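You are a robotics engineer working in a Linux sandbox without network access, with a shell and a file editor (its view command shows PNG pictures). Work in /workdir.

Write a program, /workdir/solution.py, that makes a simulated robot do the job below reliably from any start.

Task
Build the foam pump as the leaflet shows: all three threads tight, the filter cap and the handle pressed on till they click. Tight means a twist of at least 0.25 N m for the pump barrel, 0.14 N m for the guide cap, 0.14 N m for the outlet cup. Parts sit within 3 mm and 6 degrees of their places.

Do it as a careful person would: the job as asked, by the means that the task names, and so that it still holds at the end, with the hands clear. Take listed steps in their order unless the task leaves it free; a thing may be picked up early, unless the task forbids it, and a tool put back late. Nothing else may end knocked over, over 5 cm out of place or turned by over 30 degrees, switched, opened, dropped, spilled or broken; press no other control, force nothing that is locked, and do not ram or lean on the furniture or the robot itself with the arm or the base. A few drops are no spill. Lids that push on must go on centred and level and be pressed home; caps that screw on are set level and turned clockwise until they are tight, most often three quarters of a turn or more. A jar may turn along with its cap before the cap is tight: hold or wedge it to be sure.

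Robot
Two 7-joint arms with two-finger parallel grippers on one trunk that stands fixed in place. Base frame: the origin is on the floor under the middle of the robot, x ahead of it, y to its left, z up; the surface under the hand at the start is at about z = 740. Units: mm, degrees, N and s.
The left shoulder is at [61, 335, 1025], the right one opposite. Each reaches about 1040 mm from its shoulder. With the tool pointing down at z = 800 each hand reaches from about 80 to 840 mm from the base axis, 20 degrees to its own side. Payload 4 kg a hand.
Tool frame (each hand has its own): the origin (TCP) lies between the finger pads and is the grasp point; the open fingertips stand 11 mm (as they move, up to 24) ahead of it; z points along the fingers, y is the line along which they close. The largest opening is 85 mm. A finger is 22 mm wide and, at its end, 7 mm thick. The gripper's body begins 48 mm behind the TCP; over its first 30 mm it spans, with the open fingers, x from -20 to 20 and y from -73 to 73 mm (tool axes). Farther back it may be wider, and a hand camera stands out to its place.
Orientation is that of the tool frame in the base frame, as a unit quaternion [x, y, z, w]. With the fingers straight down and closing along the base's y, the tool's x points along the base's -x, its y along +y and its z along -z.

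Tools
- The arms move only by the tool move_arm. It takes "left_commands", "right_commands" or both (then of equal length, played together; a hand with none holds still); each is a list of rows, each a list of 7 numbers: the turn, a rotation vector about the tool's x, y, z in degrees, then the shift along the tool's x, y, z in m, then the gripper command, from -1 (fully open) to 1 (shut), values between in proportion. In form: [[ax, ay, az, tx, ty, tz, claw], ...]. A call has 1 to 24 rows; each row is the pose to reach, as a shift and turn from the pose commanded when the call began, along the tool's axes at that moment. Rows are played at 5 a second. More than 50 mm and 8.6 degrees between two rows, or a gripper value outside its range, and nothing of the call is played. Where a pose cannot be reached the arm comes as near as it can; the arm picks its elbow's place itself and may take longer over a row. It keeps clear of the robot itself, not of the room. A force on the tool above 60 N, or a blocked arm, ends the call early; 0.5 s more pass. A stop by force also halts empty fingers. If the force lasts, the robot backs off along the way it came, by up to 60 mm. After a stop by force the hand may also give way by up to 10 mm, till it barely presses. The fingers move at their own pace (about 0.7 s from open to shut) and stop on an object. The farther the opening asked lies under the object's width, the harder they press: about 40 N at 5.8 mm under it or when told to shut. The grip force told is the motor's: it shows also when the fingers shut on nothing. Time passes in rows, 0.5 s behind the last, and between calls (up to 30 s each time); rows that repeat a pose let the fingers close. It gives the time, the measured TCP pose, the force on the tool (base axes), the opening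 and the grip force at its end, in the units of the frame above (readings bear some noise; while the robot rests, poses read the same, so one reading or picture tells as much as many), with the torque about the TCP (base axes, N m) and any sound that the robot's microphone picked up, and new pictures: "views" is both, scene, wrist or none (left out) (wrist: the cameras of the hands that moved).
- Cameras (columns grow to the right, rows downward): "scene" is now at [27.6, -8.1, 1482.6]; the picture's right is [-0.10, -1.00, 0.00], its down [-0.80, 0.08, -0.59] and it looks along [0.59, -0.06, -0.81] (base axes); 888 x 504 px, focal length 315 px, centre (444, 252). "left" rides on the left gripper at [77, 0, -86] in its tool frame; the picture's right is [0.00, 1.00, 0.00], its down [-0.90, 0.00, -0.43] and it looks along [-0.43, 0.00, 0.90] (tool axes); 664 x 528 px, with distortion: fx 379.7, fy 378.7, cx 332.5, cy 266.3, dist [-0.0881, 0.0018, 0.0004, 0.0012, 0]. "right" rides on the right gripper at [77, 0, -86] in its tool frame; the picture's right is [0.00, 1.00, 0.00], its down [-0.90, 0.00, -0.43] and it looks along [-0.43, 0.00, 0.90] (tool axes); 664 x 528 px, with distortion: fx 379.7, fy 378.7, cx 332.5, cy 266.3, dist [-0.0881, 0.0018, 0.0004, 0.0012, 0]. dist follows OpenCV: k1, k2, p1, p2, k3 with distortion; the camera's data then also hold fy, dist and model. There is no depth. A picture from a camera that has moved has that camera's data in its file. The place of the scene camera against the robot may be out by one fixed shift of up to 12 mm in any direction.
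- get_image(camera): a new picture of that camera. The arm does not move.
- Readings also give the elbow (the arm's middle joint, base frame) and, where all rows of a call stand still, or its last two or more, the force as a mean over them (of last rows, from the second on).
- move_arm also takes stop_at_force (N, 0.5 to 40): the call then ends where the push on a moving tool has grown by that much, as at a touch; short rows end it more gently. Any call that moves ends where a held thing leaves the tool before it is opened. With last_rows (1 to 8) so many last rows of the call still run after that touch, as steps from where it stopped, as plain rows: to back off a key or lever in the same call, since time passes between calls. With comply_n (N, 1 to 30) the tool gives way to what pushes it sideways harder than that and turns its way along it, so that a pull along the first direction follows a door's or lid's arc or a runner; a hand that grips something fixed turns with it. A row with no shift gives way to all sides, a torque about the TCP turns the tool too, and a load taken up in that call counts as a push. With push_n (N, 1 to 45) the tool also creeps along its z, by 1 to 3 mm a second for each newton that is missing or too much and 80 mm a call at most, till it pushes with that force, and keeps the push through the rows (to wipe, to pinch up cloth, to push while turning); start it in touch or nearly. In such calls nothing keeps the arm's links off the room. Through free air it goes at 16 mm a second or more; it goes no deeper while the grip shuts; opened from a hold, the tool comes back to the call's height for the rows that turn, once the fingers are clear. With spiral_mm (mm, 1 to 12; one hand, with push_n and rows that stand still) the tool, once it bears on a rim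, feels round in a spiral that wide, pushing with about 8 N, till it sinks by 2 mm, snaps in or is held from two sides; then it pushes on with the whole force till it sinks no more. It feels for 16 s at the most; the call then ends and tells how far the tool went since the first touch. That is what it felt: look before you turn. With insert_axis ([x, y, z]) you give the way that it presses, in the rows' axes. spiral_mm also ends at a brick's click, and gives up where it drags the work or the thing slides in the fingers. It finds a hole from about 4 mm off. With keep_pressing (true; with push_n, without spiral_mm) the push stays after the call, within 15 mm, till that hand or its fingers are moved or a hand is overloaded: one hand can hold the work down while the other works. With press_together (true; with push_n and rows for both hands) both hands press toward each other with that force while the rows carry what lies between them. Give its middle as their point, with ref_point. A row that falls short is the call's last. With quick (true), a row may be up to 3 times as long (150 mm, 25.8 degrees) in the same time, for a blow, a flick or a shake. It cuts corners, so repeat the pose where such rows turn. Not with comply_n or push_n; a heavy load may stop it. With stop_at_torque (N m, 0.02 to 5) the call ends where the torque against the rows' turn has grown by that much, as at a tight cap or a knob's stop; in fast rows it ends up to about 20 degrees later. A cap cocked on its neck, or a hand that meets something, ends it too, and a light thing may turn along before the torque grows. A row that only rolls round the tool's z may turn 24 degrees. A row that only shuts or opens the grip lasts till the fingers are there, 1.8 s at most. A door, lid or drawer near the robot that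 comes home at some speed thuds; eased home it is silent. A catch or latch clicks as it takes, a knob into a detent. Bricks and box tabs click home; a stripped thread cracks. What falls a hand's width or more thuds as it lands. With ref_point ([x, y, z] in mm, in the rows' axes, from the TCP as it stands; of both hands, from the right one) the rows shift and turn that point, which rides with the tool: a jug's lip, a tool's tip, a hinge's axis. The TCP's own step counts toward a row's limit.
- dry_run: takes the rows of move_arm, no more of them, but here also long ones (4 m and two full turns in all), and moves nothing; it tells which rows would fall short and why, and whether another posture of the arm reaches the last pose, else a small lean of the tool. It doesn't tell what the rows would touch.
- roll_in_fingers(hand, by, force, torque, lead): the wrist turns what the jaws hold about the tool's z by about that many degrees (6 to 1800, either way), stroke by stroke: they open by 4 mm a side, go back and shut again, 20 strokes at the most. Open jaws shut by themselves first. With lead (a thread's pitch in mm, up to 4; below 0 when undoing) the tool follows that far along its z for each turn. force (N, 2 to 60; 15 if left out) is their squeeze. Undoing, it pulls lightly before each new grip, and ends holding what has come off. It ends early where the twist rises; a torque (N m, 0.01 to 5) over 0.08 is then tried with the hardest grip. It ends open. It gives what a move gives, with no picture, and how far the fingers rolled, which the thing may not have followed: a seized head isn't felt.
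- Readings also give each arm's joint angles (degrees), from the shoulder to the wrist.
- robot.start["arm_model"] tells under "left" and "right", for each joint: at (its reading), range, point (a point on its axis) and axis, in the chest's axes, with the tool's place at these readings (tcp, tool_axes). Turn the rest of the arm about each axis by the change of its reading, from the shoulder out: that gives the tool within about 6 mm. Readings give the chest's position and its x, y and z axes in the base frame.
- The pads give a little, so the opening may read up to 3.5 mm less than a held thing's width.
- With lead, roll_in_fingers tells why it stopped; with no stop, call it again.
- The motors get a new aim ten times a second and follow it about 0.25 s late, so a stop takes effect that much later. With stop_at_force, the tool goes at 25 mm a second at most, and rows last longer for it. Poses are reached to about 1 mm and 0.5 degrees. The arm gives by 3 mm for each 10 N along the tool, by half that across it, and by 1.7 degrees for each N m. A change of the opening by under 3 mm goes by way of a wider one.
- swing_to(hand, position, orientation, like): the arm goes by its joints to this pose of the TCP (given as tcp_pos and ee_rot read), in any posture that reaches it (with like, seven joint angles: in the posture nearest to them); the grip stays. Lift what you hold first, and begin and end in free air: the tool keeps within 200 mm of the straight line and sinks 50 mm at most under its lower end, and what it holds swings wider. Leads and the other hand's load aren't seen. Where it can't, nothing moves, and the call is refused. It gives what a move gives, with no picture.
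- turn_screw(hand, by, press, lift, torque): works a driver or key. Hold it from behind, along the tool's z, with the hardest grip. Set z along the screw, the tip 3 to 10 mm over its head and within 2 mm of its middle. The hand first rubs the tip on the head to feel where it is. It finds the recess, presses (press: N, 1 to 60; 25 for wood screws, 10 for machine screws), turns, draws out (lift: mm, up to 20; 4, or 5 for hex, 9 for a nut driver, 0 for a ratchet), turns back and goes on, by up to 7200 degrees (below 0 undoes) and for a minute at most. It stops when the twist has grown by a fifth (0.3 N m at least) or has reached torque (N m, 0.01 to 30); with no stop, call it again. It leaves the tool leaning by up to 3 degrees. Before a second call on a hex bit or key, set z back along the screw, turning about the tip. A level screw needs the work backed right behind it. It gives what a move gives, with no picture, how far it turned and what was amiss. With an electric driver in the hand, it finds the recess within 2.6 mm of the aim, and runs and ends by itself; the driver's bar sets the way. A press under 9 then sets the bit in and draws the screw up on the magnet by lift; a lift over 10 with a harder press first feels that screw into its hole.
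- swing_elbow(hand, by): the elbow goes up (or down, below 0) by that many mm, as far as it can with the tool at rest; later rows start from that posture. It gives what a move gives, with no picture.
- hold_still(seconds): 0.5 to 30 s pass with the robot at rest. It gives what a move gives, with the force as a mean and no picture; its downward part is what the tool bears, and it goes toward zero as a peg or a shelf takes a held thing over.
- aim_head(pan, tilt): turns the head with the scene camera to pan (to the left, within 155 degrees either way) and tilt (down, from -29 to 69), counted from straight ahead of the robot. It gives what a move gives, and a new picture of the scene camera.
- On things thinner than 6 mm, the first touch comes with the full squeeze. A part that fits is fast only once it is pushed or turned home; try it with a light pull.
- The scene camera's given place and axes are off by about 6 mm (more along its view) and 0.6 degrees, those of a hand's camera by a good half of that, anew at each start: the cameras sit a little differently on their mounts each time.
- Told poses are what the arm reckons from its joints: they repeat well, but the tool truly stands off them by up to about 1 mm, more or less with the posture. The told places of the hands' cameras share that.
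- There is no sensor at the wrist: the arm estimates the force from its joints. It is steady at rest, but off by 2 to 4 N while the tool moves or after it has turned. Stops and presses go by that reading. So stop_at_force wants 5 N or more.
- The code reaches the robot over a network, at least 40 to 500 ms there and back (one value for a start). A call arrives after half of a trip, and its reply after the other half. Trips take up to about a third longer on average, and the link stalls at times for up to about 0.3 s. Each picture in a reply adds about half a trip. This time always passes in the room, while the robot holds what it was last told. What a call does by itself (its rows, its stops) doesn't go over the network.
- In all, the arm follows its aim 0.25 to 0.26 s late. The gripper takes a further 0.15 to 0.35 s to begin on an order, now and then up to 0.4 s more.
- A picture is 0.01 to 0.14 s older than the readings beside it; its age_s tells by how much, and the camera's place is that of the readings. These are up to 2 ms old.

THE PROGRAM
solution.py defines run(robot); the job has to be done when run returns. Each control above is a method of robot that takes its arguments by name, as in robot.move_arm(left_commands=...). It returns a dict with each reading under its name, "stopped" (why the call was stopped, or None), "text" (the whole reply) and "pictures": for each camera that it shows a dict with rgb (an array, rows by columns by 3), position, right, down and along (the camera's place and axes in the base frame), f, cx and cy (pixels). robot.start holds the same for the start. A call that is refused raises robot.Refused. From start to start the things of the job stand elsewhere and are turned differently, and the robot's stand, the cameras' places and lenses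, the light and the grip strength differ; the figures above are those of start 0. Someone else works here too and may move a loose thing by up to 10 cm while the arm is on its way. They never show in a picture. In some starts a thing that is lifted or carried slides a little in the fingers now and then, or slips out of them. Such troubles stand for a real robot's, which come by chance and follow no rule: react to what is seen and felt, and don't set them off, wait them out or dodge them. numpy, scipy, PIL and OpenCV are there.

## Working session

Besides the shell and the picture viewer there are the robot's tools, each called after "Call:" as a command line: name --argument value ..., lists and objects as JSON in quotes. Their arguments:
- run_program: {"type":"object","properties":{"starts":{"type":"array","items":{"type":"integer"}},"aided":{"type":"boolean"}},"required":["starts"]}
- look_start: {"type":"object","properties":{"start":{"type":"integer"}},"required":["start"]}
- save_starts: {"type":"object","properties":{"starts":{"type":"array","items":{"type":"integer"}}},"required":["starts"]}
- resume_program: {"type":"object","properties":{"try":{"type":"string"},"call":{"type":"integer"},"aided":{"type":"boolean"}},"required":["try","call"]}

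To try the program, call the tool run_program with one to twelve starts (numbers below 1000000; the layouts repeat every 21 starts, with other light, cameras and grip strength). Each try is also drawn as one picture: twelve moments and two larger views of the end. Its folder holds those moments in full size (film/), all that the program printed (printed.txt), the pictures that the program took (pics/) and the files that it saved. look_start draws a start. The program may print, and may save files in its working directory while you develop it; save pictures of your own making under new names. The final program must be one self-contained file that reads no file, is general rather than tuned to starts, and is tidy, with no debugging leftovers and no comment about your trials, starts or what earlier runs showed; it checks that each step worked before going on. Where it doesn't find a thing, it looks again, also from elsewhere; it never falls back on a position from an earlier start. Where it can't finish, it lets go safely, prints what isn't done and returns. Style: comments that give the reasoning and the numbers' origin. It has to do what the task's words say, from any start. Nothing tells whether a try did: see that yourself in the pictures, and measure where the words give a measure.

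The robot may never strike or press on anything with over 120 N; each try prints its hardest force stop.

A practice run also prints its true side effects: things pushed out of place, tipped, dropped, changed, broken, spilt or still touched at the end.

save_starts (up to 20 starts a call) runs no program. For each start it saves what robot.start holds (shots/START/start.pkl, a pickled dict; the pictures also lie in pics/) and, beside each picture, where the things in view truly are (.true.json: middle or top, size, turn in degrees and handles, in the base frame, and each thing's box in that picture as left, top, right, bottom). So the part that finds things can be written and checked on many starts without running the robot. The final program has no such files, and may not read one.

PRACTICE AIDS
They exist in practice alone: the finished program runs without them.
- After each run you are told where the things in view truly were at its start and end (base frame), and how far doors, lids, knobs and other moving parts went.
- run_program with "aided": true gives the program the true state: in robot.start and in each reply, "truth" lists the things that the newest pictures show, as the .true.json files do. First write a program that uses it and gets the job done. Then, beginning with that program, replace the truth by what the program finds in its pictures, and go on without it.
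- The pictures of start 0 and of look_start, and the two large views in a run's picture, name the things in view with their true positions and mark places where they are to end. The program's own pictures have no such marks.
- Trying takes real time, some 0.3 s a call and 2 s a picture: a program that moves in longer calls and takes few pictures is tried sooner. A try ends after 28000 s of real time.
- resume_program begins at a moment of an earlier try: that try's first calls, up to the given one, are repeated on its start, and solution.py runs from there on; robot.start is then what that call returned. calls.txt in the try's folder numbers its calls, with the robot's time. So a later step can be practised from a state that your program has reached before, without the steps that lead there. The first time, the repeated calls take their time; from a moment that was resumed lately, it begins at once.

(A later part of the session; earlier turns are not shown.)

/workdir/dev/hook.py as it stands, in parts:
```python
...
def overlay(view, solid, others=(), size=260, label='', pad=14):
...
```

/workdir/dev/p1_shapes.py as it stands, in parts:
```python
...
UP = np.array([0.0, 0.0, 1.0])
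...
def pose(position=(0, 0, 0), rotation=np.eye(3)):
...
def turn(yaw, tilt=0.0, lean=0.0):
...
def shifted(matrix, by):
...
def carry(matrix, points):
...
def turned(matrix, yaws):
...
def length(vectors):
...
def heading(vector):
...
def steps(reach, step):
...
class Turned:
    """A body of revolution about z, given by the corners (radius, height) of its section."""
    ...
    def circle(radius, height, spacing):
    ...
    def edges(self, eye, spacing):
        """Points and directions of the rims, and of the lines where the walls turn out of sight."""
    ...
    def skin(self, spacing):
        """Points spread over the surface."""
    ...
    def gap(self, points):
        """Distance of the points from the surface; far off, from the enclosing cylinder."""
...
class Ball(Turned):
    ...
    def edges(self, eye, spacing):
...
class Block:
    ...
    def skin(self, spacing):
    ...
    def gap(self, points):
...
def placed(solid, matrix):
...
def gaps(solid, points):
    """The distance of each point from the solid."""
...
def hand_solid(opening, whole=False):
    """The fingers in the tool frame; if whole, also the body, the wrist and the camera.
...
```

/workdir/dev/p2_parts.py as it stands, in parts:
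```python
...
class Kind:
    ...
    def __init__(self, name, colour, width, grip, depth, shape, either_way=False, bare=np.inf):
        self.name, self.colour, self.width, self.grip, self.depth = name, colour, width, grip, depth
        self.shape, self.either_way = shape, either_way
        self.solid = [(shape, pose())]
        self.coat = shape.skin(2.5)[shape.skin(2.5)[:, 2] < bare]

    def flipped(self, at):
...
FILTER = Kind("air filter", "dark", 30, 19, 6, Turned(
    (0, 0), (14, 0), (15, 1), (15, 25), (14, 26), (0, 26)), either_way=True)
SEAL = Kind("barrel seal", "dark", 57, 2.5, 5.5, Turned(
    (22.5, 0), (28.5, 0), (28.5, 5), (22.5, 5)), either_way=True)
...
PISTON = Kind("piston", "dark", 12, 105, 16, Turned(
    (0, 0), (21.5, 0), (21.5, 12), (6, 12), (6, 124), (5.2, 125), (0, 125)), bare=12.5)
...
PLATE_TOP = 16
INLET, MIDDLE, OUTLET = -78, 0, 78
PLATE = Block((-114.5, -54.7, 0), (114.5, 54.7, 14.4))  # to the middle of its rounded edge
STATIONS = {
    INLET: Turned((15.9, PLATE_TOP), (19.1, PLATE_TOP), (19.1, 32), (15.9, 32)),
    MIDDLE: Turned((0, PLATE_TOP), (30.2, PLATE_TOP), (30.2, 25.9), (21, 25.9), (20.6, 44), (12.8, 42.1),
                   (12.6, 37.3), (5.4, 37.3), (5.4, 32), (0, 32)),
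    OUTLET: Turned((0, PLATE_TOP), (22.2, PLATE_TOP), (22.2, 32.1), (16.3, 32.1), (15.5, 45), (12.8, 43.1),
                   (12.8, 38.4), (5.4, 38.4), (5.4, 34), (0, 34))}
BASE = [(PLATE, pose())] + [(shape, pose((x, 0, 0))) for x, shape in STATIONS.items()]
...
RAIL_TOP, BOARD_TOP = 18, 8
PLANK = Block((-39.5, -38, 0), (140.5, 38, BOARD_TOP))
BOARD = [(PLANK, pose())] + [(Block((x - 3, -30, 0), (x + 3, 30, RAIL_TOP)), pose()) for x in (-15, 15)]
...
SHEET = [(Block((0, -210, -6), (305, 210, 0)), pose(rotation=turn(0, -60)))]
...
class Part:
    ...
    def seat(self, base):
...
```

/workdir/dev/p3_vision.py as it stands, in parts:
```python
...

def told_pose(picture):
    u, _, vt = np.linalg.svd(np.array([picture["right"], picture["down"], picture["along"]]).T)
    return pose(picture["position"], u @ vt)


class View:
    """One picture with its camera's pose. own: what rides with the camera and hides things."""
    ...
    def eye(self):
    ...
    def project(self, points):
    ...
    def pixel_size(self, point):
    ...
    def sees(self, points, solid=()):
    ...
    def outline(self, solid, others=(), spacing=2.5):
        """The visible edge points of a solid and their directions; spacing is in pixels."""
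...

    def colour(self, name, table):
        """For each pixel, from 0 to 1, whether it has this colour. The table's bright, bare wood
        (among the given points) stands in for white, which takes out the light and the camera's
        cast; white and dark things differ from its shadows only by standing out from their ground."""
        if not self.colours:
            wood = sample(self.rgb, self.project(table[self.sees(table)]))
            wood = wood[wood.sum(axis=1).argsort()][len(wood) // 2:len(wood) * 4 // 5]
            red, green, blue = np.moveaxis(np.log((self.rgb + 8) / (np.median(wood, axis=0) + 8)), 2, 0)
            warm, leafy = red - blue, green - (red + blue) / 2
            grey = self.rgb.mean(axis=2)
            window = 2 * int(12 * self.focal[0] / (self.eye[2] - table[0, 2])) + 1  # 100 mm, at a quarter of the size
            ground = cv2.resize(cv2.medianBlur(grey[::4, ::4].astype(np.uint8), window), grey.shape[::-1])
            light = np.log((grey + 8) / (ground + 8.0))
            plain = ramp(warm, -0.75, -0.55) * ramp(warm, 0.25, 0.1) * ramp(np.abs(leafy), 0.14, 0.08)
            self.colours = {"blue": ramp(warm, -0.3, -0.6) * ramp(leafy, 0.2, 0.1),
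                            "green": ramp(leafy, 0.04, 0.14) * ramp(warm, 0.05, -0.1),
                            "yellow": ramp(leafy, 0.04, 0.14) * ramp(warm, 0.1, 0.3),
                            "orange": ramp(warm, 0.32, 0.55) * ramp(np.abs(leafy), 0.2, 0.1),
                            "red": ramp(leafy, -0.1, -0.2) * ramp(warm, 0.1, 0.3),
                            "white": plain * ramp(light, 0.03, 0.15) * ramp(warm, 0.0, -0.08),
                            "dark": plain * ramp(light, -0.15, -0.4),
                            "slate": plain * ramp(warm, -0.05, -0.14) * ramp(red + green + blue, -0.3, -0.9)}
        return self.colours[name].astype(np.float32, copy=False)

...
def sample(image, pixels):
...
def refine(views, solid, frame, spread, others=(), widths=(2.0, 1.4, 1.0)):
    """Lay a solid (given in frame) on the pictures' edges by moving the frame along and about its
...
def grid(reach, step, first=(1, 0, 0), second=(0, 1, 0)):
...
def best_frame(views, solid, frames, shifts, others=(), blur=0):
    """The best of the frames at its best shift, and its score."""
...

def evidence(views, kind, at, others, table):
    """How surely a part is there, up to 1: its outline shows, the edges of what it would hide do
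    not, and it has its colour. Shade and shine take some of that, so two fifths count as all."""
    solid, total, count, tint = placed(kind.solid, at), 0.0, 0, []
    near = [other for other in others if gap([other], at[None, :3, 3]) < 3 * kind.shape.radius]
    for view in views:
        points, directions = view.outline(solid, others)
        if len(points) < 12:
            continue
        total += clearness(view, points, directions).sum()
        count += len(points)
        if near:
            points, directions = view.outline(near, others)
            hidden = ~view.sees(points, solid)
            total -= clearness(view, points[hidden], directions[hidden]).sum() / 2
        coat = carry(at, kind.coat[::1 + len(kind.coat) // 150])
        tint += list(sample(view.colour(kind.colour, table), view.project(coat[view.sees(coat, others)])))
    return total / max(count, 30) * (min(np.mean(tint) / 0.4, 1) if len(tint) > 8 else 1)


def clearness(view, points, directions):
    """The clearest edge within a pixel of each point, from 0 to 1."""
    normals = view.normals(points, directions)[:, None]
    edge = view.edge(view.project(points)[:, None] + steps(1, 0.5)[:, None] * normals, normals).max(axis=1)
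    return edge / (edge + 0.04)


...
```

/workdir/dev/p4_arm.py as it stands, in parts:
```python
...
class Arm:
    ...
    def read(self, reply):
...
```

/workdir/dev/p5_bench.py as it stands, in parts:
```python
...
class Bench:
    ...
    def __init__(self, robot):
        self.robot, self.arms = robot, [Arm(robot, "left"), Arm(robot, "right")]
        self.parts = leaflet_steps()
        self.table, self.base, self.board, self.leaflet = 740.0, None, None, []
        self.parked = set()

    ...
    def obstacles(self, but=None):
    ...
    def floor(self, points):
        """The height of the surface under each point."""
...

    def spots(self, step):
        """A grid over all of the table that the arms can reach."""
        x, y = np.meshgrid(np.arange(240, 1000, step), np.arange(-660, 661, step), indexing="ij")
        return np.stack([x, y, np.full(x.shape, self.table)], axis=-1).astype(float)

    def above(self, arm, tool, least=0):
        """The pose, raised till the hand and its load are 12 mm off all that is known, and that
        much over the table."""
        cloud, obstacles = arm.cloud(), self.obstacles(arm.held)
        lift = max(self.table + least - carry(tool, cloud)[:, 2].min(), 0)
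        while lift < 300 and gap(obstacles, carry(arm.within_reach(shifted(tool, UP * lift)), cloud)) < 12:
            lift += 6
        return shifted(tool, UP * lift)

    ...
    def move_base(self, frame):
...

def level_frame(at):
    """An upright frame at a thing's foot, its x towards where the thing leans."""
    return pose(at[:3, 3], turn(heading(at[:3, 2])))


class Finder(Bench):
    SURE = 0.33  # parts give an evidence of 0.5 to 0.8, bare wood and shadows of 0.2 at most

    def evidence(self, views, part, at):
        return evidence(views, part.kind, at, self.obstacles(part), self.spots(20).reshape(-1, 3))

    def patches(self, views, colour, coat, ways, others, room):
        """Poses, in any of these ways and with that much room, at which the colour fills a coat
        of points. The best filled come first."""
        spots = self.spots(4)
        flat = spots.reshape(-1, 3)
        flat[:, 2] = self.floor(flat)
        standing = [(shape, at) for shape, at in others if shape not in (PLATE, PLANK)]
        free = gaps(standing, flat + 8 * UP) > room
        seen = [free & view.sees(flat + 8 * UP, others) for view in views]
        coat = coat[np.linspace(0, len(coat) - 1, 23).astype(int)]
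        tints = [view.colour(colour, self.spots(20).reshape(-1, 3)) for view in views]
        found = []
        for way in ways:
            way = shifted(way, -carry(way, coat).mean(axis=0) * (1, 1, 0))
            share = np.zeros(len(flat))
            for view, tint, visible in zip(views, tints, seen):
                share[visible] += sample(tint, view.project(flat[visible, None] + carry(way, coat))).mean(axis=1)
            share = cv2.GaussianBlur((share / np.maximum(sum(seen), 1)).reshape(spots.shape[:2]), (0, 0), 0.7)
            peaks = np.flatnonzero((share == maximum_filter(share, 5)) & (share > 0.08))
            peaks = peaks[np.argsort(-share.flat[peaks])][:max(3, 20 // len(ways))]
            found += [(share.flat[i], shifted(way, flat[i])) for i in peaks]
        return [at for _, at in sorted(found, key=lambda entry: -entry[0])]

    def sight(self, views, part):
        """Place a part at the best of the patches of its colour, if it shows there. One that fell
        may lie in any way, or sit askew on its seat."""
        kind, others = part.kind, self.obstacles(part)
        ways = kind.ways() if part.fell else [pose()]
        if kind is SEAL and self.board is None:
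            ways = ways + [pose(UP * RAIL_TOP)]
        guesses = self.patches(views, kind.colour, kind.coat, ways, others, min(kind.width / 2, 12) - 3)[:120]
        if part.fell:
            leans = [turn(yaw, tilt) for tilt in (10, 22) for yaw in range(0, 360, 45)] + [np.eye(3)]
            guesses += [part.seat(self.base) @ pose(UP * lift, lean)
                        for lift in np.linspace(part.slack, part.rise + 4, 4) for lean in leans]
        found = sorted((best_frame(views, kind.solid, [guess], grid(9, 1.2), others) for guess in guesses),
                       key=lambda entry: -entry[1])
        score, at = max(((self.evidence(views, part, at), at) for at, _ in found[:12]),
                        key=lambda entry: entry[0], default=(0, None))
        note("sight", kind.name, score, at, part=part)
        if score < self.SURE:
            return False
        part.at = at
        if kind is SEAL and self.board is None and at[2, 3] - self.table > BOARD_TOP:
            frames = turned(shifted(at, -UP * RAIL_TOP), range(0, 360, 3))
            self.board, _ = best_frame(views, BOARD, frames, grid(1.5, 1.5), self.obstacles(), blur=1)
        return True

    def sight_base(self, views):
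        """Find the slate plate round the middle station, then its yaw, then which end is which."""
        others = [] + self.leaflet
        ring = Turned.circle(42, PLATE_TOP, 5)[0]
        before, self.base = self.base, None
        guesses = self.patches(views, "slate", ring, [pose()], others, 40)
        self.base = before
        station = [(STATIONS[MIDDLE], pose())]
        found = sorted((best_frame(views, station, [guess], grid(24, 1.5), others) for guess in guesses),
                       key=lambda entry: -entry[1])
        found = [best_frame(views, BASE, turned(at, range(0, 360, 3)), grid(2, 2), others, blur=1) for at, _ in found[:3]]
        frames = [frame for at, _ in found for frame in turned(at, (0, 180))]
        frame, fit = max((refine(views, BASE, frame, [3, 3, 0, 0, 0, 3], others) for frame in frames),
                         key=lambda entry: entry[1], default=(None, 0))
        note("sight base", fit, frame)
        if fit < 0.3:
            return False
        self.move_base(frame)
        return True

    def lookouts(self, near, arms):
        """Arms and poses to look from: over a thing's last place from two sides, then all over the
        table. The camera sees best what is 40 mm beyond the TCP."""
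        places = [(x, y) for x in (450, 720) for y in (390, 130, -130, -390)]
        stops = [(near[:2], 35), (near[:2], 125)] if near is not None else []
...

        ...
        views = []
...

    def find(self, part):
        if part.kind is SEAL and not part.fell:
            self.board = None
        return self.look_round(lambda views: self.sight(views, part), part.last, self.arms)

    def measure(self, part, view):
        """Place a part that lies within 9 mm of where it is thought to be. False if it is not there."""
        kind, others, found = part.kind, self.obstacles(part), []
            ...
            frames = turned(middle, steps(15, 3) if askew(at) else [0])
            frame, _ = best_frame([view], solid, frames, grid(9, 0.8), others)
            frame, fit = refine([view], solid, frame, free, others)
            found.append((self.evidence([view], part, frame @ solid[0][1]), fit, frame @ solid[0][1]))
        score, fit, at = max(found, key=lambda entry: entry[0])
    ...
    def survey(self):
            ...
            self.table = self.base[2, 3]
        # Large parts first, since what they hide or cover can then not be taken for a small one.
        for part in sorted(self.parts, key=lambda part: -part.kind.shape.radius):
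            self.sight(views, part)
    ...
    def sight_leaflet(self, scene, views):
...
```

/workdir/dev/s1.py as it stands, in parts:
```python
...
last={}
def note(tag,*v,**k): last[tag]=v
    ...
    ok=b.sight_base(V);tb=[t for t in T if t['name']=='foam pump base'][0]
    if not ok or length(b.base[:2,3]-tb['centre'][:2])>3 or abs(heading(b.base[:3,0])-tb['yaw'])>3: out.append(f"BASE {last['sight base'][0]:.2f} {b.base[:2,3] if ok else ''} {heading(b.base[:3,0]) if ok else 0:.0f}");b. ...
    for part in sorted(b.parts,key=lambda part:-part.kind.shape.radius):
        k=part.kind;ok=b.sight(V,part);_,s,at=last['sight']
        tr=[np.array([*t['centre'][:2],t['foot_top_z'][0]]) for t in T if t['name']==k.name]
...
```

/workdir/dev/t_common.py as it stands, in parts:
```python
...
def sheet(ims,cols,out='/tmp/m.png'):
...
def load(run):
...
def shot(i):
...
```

```bash
cd /workdir/dev; python3 - <<'EOF'
s=open('p3_vision.py').read()
a=s.index('def evidence(');b=s.index('def clearness')
s=s[:a]+'''def evidence(view, kind, at, others):
    """How surely a part is there, up to 1: its outline shows, the edges of what it would hide do
    not, and it has its colour. Shade and shine take some of that, so two fifths count as all."""
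    solid = placed(kind.solid, at)
    points, directions = view.outline(solid, others)
    if len(points) < 12:
        return 0.0
    total, count = clearness(view, points, directions).sum(), len(points)
    near = [other for other in others if gap([other], at[None, :3, 3]) < 3 * kind.shape.radius]
    if near:
        points, directions = view.outline(near, others)
        hidden = ~view.sees(points, solid)
        total -= clearness(view, points[hidden], directions[hidden]).sum() / 2
    coat = carry(at, kind.coat[::1 + len(kind.coat) // 150])
    tint = sample(view.colour(kind.colour), view.project(coat[view.sees(coat, others)]))
    return total / count * (min(tint.mean() / 0.4, 1) if len(tint) > 8 else 1)


'''+s[b:]
s=s.replace('''    def colour(self, name, table):
        """For each pixel, from 0 to 1, whether it has this colour. The table's bright, bare wood
        (among the given points) stands in for white, which takes out the light and the camera's
        cast; white and dark things differ from its shadows only by standing out from their ground."""
        if not self.colours:
''','''    def colour(self, name):
        """For each pixel, from 0 to 1, whether it has this colour. The brighter half of the table,
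        which is bare wood, stands in for white; that takes out the light and the camera's cast.
        White and dark things differ from its shadows only by standing out from their ground."""
        if not self.colours:
            table = spots(10).reshape(-1, 3)
''').replace("(self.eye[2] - table[0, 2])","(self.eye[2] - TABLE)")
s=s.replace('''def told_pose(picture):''','''TABLE = 740.0  # as told; it is measured at the start


def spots(step):
    """A grid over all of the table that the arms can reach."""
    x, y = np.meshgrid(np.arange(240, 1000, step), np.arange(-660, 661, step), indexing="ij")
    return np.stack([x, y, np.full(x.shape, TABLE)], axis=-1)


def told_pose(picture):''')
open('p3_vision.py','w').write(s)

s=open('p5_bench.py').read()
a=s.index('    def spots(self');b=s.index('    def above(')
s=s[:a]+s[b:]
s=s.replace('740.0, None','TABLE, None')
a=s.index('class Finder(');b=s.index('    def lookouts(')
s=s[:a]+'''class Finder(Bench):
    def patches(self, views, colour, coat, ways, others, room, anywhere=False):
        """Poses, in any of these ways and with that much room, at which the colour fills a coat of
        points: on the table, or anywhere also on the plate and the board. The best filled come first."""
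        field = spots(4)
        flat = field.reshape(-1, 3)
        flat[:, 2] = self.floor(flat)
        standing = [(shape, at) for shape, at in others if shape not in (PLATE, PLANK)]
        free = (gaps(standing, flat + 8 * UP) > room) & (anywhere | (flat[:, 2] == self.table))
        seen = [free & view.sees(flat + 8 * UP, others) for view in views]
        coat = coat[np.linspace(0, len(coat) - 1, 23).astype(int)]
        found = []
        for way in ways:
            way = shifted(way, -carry(way, coat).mean(axis=0) * (1, 1, 0))
            share = np.zeros(len(flat))
            for view, visible in zip(views, seen):
                share[visible] += sample(view.colour(colour), view.project(flat[visible, None] + carry(way, coat))).mean(axis=1)
            share = cv2.GaussianBlur((share / np.maximum(sum(seen), 1)).reshape(field.shape[:2]), (0, 0), 0.7)
            peaks = np.flatnonzero((share == maximum_filter(share, 5)) & (share > 0.08))
            peaks = peaks[np.argsort(-share.flat[peaks])][:max(3, 20 // len(ways))]
            found += [(share.flat[i], shifted(way, flat[i])) for i in peaks]
        return [at for _, at in sorted(found, key=lambda entry: -entry[0])]

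    def judge(self, views, kind, guesses, others):
        """The best of the guesses at a part's pose, and the evidence for it. From afar the cameras
        disagree by up to 10 mm, so each view shifts a guess for itself; the nearer counts more."""
        tried = []
        for guess in guesses:
            coat = carry(guess, kind.coat[::1 + len(kind.coat) // 40])
            weights = np.array([view.sees(coat, others).mean() ** 2 / view.pixel_size(coat[0]) ** 2 for view in views])
            useful = np.flatnonzero(weights > weights.max() / 8)
            fits = [best_frame([views[i]], kind.solid, [guess], grid(11, 1.2), others) for i in useful]
            if fits:
                # Half of a part seen from 400 mm is worth 0.2; less than that is too little to go by.
                weights = weights[useful] / max(weights[useful].sum(), 0.2)
                tried.append((weights @ [score for _, score in fits], weights, useful, [at for at, _ in fits]))
        best = (0, None)
        for _, weights, useful, poses in sorted(tried, key=lambda entry: -entry[0])[:12]:
            scores = weights * [evidence(views[i], kind, at, others) for i, at in zip(useful, poses)]
            best = max(best, (scores.sum(), poses[scores.argmax()]), key=lambda entry: entry[0])
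        return best

    def sight(self, views, part):
        """Place a part at the best of the patches of its colour, if it shows there. One that fell
        may lie in any way, or sit askew on its seat."""
        if part.kind is SEAL and not part.fell and self.sight_board(views, part):
            return True
        kind, others = part.kind, self.obstacles(part)
        ways = kind.ways() if part.fell else [pose()]
        guesses = self.patches(views, kind.colour, kind.coat, ways, others, min(kind.width / 2, 12) - 3, part.fell)[:120]
        if part.fell:
            leans = [turn(yaw, tilt) for tilt in (10, 22) for yaw in range(0, 360, 45)] + [np.eye(3)]
            guesses += [part.seat(self.base) @ pose(UP * lift, lean)
                        for lift in np.linspace(part.slack, part.rise + 4, 4) for lean in leans]
        score, at = self.judge(views, kind, guesses, others)
        note("sight", kind.name, score, at, part=part)
        part.at = at if score > SIGHTED else None
        return part.at is not None

    def sight_board(self, views, seal):
        """Find the seal at the rails' height, and the board under it."""
        before, self.board = self.board, None
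        others = self.obstacles(seal)
        score, at = self.judge(views, SEAL, self.patches(views, SEAL.colour, SEAL.coat, [pose(UP * RAIL_TOP)], others, 25), others)
        self.board = before
        if score < SIGHTED:
            return False
        frames = turned(shifted(at, -UP * RAIL_TOP), range(0, 360, 2))
        view = min(views, key=lambda view: view.pixel_size(at[:3, 3]) / (view.sees(carry(at, SEAL.coat), others).mean() + 0.01))
        board, fit = best_frame([view], BOARD, frames, grid(4.5, 1.5), others + placed(SEAL.solid, at))
        note("sight", SEAL.name, score, at, fit, part=seal)
        if fit < 0.27:
            return False
        self.board, seal.at = board, shifted(pose(board[:3, 3]), UP * RAIL_TOP)
        return True

    def sight_base(self, views):
        """Find the slate plate round the middle station, then its yaw, then which end is which."""
        others, station, found = self.leaflet, [(STATIONS[MIDDLE], pose())], []
        guesses = self.patches(views, "slate", Turned.circle(42, PLATE_TOP, 5)[0], [pose()], others, 40, anywhere=True)
        for view in views:
            centres = [best_frame([view], station, [pose((*guess[:2, 3], self.table))], grid(30, 1.5), others) for guess in guesses]
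            for centre, score in sorted(centres, key=lambda entry: -entry[1])[:2]:
                frame, _ = best_frame([view], BASE, turned(centre, range(0, 360, 3)), grid(2, 2), others, blur=1)
                for frame in turned(frame, (0, 180)):
                    frame, fit = refine([view], BASE, frame, [3, 3, 0, 0, 0, 3], others)
                    whole = view.sees(carry(frame, PLATE.edges(None, 5)[0] + 3 * UP), others).mean()
                    found.append((fit * min(whole / 0.8, 1), frame))
        fit, frame = max(found, key=lambda entry: entry[0], default=(0, None))
        note("sight base", fit, frame)
        if fit < 0.42:
            return False
        self.move_base(frame)
        return True

'''+s[b:]
s=s.replace('''def level_frame(at):''','''# Parts give an evidence of 0.6 to 0.85. From afar, other things and shadows may give up to 0.5;
# from near by, where the place is known, the bare table gives under 0.2.
SIGHTED, PRESENT = 0.48, 0.33


def level_frame(at):''')
s=s.replace('''        if part.kind is SEAL and not part.fell:
            self.board = None
''','')
s=s.replace('self.evidence([view], part, frame @ solid[0][1])','evidence(view, kind, frame @ solid[0][1], others)').replace('score < self.SURE','score < PRESENT')
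s=s.replace('grid(9, 0.8), others)','grid(14, 0.8), others)').replace('within 9 mm of where','within 14 mm of where')
open('p5_bench.py','w').write(s)
s=open('s1.py').read()
s=s.replace("_,s,at=last['sight']","_,s,at=last['sight'][:3];at=part.at if ok else at").replace("e<6","e<11").replace("['centre'][:2])>3","['centre'][:2])>7").replace("-x)>6","-x)>11")
s=s.replace("        if ok and e<11: sc.append(s)","""        if k is SEAL and b.board is not None:
            tb=[t for t in T if t['name']=='parts board'][0];eb=length(carry(b.board,np.array([50.5,0,0]))[:2]-tb['centre'][:2]);out.append(f"bd{last['sight'][3]:.2f}"+(f' BOARD e{eb:.0f}' if eb>11 else ''))
        if (ok and e>=11) or (not ok and vis>.7):
            w=at if ok else pose(tr[0]);v=max(V,key=lambda v:v.sees(carry(w,k.coat)).mean()/v.pixel_size(w[:3,3]));ims.append(overlay(v,placed(k.solid,w),size=180,label=f'{i} {k.name[-6:]} {s:.2f}'))
        if ok and e<11: sc.append(s)""").replace("last={}","last={};ims=[]")+"sheet(ims,8,f'/tmp/m{sys.argv[1]}.png')\n"
open('s1.py','w').write(s)
EOF
(python3 s1.py 0 2 > /tmp/a.txt 2>&1 & python3 s1.py 1 2 > /tmp/b.txt 2>&1; wait); sort -n /tmp/a.txt /tmp/b.txt | cut -c1-170; python3 -c "
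import cv2,numpy as np;cv2.imwrite('/tmp/m.png',np.vstack([cv2.imread('/tmp/m0.png'),cv2.imread('/tmp/m1.png')]))"
```

```text
0 12s b0.75 n10 min0.78 bd0.66; FALSE piston 0.66 [713. -68. 740.] e370 vis0.1
1 12s b0.75 n13 min0.68 bd0.68
2 13s b0.72 n13 min0.64 bd0.64
3 12s b0.71 n11 min0.70 bd0.69; FALSE marble 0.62 [650. 127. 740.] e13 vis1.0
4 9s b0.79 n9 min0.67 bd0.68; FALSE piston 0.58 [ 649. -254.  740.] e582 vis0.0
5 11s b0.72 n12 min0.66 bd0.70; FALSE marble 0.80 [723. 217. 740.] e11 vis1.0
6 11s b0.74 n13 min0.59 bd0.64
7 11s b0.73 n12 min0.69 bd0.66; FALSE marble 0.79 [663. 362. 740.] e265 vis1.0
8 11s b0.68 n12 min0.67 bd0.68
9 10s b0.71 n13 min0.70 bd0.71
10 12s b0.75 n13 min0.73 bd0.64
11 10s b0.74 n11 min0.73 bd0.72
12 12s b0.72 n11 min0.68 bd0.70; miss piston 0.41 e17
13 12s b0.78 n11 min0.66 bd0.69
14 11s b0.72 n13 min0.69 bd0.67
15 13s b0.78 n13 min0.70 bd0.69
16 12s b0.77 n11 min0.68 bd0.68; FALSE marble 0.84 [ 455. -198.  740.] e592 vis1.0
17 12s b0.73 n13 min0.73 bd0.67
18 11s b0.77 n12 min0.65 bd0.77
19 12s b0.74 n11 min0.64 bd0.70
20 12s b0.77 n13 min0.67 bd0.65
21 12s b0.78 n11 min0.73 bd0.70
22 11s b0.76 n13 min0.69 bd0.67
23 11s b0.73 n11 min0.69 bd0.62
24 12s b0.77 n11 min0.70 bd0.69; FALSE piston 0.51 [ 866. -153.  740.] e466 vis0.0
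25 10s b0.74 n10 min0.72 bd0.70
26 13s b0.77 n12 min0.70 bd0.73
27 12s b0.12 n13 min0.66 BASE 0.12  0; bd0.62
28 11s b0.74 n12 min0.73 bd0.65; FALSE pump barrel 0.70 [588. 252. 740.] e13 vis0.5
29 11s b0.74 n11 min0.67 bd0.71
30 12s b0.81 n11 min0.66 bd0.72
31 12s b0.65 n13 min0.55 bd0.65
32 11s b0.70 n11 min0.71 bd0.67
33 12s b0.79 n13 min0.65 bd0.71
34 13s b0.78 n11 min0.67 bd0.67
35 12s b0.70 n13 min0.68 bd0.66
36 13s b0.76 n13 min0.58 bd0.70
37 12s b0.75 n12 min0.57 bd0.67
38 14s b0.75 n11 min0.73 bd0.70; FALSE air filter 0.85 [785.  73. 740.] e237 vis1.0
39 11s b0.81 n10 min0.68 bd0.65; FALSE air filter 0.63 [540. 359. 740.] e685 vis0.4; FALSE valve cage 0.55 [300.  -3. 740.] e999 vis0.0
40 8s b0.71 n9 min0.52 bd0.67; FALSE piston 0.60 [922.  79. 740.] e181 vis0.0; FALSE air filter 0.76 [718. 306. 740.] e410 vis1.0
```

View /tmp/m.png

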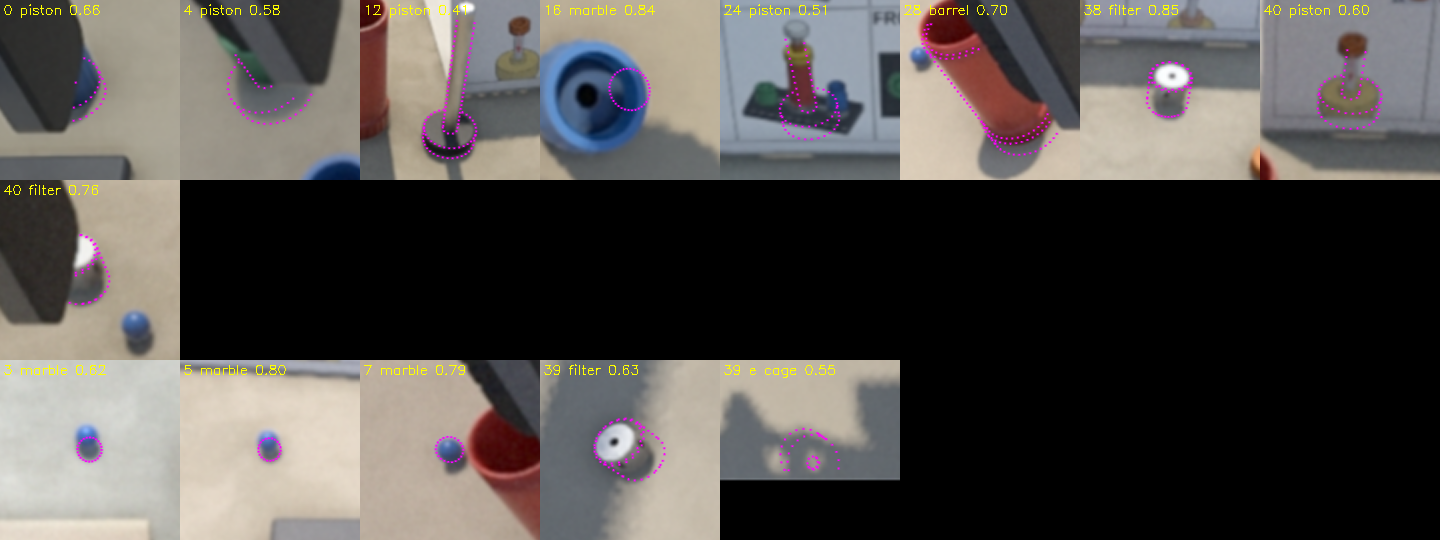

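```bash
cd /workdir/dev; python3 - <<'EOF'
s=open('p3_vision.py').read()
s=s.replace('''    coat = carry(at, kind.coat[::1 + len(kind.coat) // 150])
    tint = sample(view.colour(kind.colour), view.project(coat[view.sees(coat, others)]))
    return total / count * (min(tint.mean() / 0.4, 1) if len(tint) > 8 else 1)
''','''    return total / count * min(tint(view, kind, at, others, np.zeros((1, 3)))[0] / 0.4, 1)


def tint(view, kind, at, others, shifts):
    """For each shift of a part, the share of it that has its colour; 1 if that cannot be seen."""
    coat = carry(at, kind.coat)
    coat = coat[view.sees(coat, others)]
    if len(coat) < 8:
        return np.ones(len(shifts))
    return sample(view.colour(kind.colour), view.project(coat + shifts[:, None])).mean(axis=1)


def coloured(view, kind, at, others, shifts):
    """Those shifts at which a part has the most of its colour: its shadow has an outline too."""
    shares = tint(view, kind, at, others, shifts)
    return shifts[shares >= 0.7 * shares.max()]
''')
open('p3_vision.py','w').write(s)
s=open('p2_parts.py').read()
s=s.replace('''        self.coat = shape.skin(2.5)[shape.skin(2.5)[:, 2] < bare]
''','''        coat = shape.skin(2)[shape.skin(2)[:, 2] < bare]
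        self.coat = coat[np.linspace(0, len(coat) - 1, 89).astype(int)]
''')
open('p2_parts.py','w').write(s)
s=open('p5_bench.py').read()
s=s.replace("coat = carry(guess, kind.coat[::1 + len(kind.coat) // 40])","coat = carry(guess, kind.coat)")
s=s.replace("[guess], grid(11, 1.2), others) for i in useful]","[guess], coloured(views[i], kind, guess, others, grid(11, 1.2)), others)\n                    for i in useful]")
s=s.replace("frames, grid(14, 0.8), others)","frames, coloured(view, kind, at, others, grid(14, 0.8)), others)")
s=s.replace('''        # Large parts first, since what they hide or cover can then not be taken for a small one.
        for part in sorted(self.parts, key=lambda part: -part.kind.shape.radius):''','''        # What is found cannot be taken for something else, so the plainest parts come first.
        for part in sorted(self.parts, key=lambda part: (part.kind in (PISTON, FILTER), -part.kind.shape.radius)):''')
open('p5_bench.py','w').write(s)
s=open('s1.py').read()
s=s.replace("key=lambda part:-part.kind.shape.radius","key=lambda part: (part.kind in (PISTON, FILTER), -part.kind.shape.radius)")
open('s1.py','w').write(s)
EOF
cat > s3.py <<'EOF'
exec(open('t_common.py').read())
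data=pickle.load(open('/tmp/starts.pkl','rb'))
class R:
    def __init__(s,i): s.start=shot(i)[0]
last={};ims=[]
def note(tag,*v,**k): last[tag]=v
for i in list(range(0,21))+[24,27,40]:
    V=[View(pic,at@cam,placed(hand_solid(85),at)) for j,h,pic,at,cam,T in data if j==i]
    b=Finder(R(i));p=R(i).start['pictures']['scene'];sc=View(p,told_pose(p));b.sight_leaflet(sc,V);s,f=last['leaflet']
    ims.append(overlay(sc,placed(SHEET,f),size=200,label=f'{i} {s:.2f} {f[0,3]:.0f} {f[1,3]:.0f} {heading(f[:3,0]):.0f}',pad=30)[::-1,::-1])
sheet(ims,8)
EOF
python3 s3.py
```

```text
(no output)
```

View /tmp/m.png

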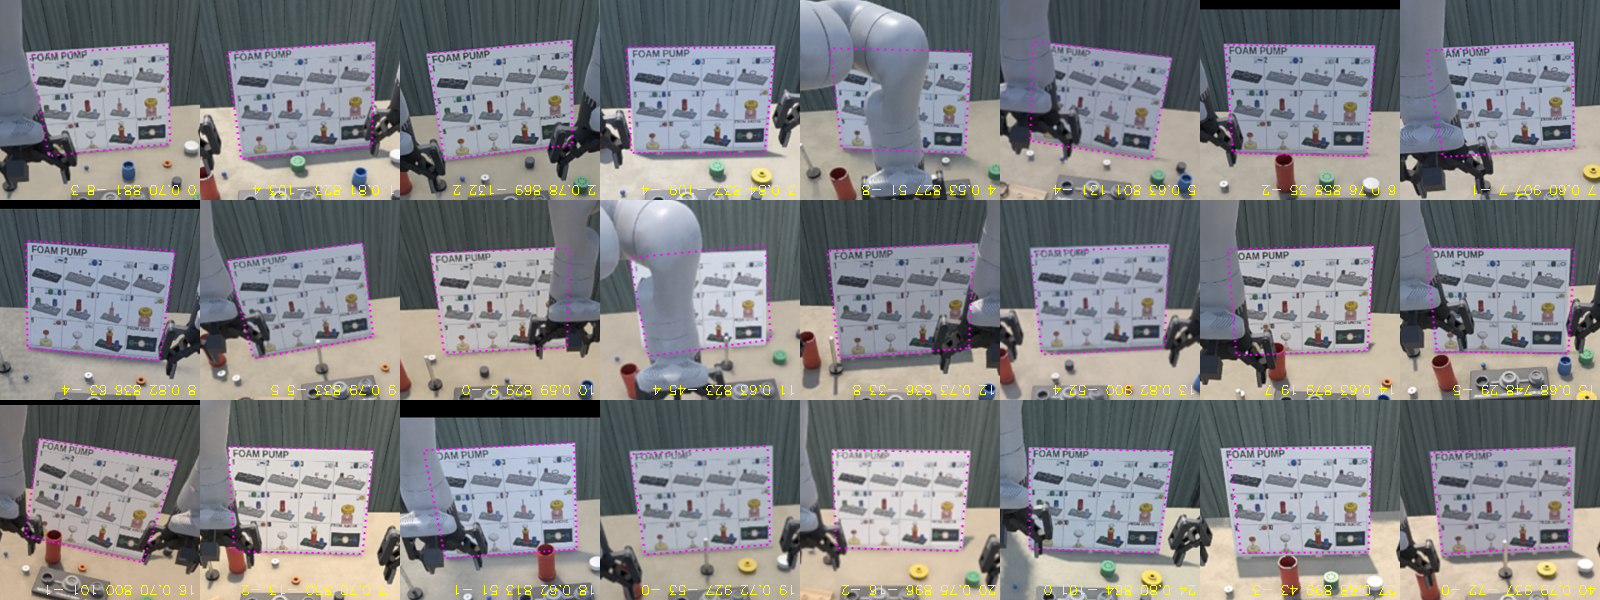

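```bash
cd /workdir/dev; cat > s3.py <<'EOF'
exec(open('t_common.py').read())
data=pickle.load(open('/tmp/starts.pkl','rb'))
TL={}
for i in range(41):
    T=shot(i)[1]
    for t in T:
        if 'leaflet' in t['name']: TL.setdefault(i%21,[]).append((i,t['centre'],t['yaw'],t.get('size')))
print({k:[(a,b[:2],c) for a,b,c,d in v] for k,v in list(TL.items())[:6]},len(TL))
E=[]
for i in range(41):
    if i%21 not in TL: continue
    st,T=shot(i);V=[View(pic,at@cam,placed(hand_solid(85),at)) for j,h,pic,at,cam,T_ in data if j==i]
    p=st['pictures']['scene'];sc=View(p,told_pose(p));tl=np.array(TL[i%21][0][1][:2]);err=lambda f:carry(f,np.array([96.5,0,0]))[:2]-tl
    f0,_=best_frame([sc],SHEET,turned(pose((850,0,740)),steps(24,4)),grid(300,7),blur=2)
    f1,_=best_frame([sc],SHEET,turned(f0,steps(4,1)),grid(12,2))
    f2,_=best_frame([sc]+V,SHEET,turned(f0,steps(4,1)),grid(30,2),blur=1)
    tb=[t for t in T if t['name']=='foam pump base'][0];B=pose((*tb['centre'][:2],740),turn(tb['yaw']))
    b,s=best_frame([sc],BASE,[B],grid(36,1.5));f3=shifted(f1,(B-b)[:3,3])
    E.append(np.r_[err(f1),err(f2),err(f3)])
E=np.array(E);print(len(E),E.mean(0),E.std(0),E.max(0),E.min(0),sep='\n')
EOF
python3 s3.py
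```

```text
{10: [(10, [922.0, -1.0], -87.0)], 16: [(16, [893.0, 100.0], -90.0)], 18: [(18, [914.0, 62.0], -92.0)], 15: [(36, [838.0, 20.0], -95.0)]} 4
8
[ 5.4  -0.18  4.39 -1.23  4.27  2.45]
[ 6.5  10.2   3.7   6.56  5.02  3.38]
[16.49 12.27  8.5  10.   13.49  7.  ]
[ -4.56 -14.37  -4.51 -12.68  -3.24  -2.5 ]
```

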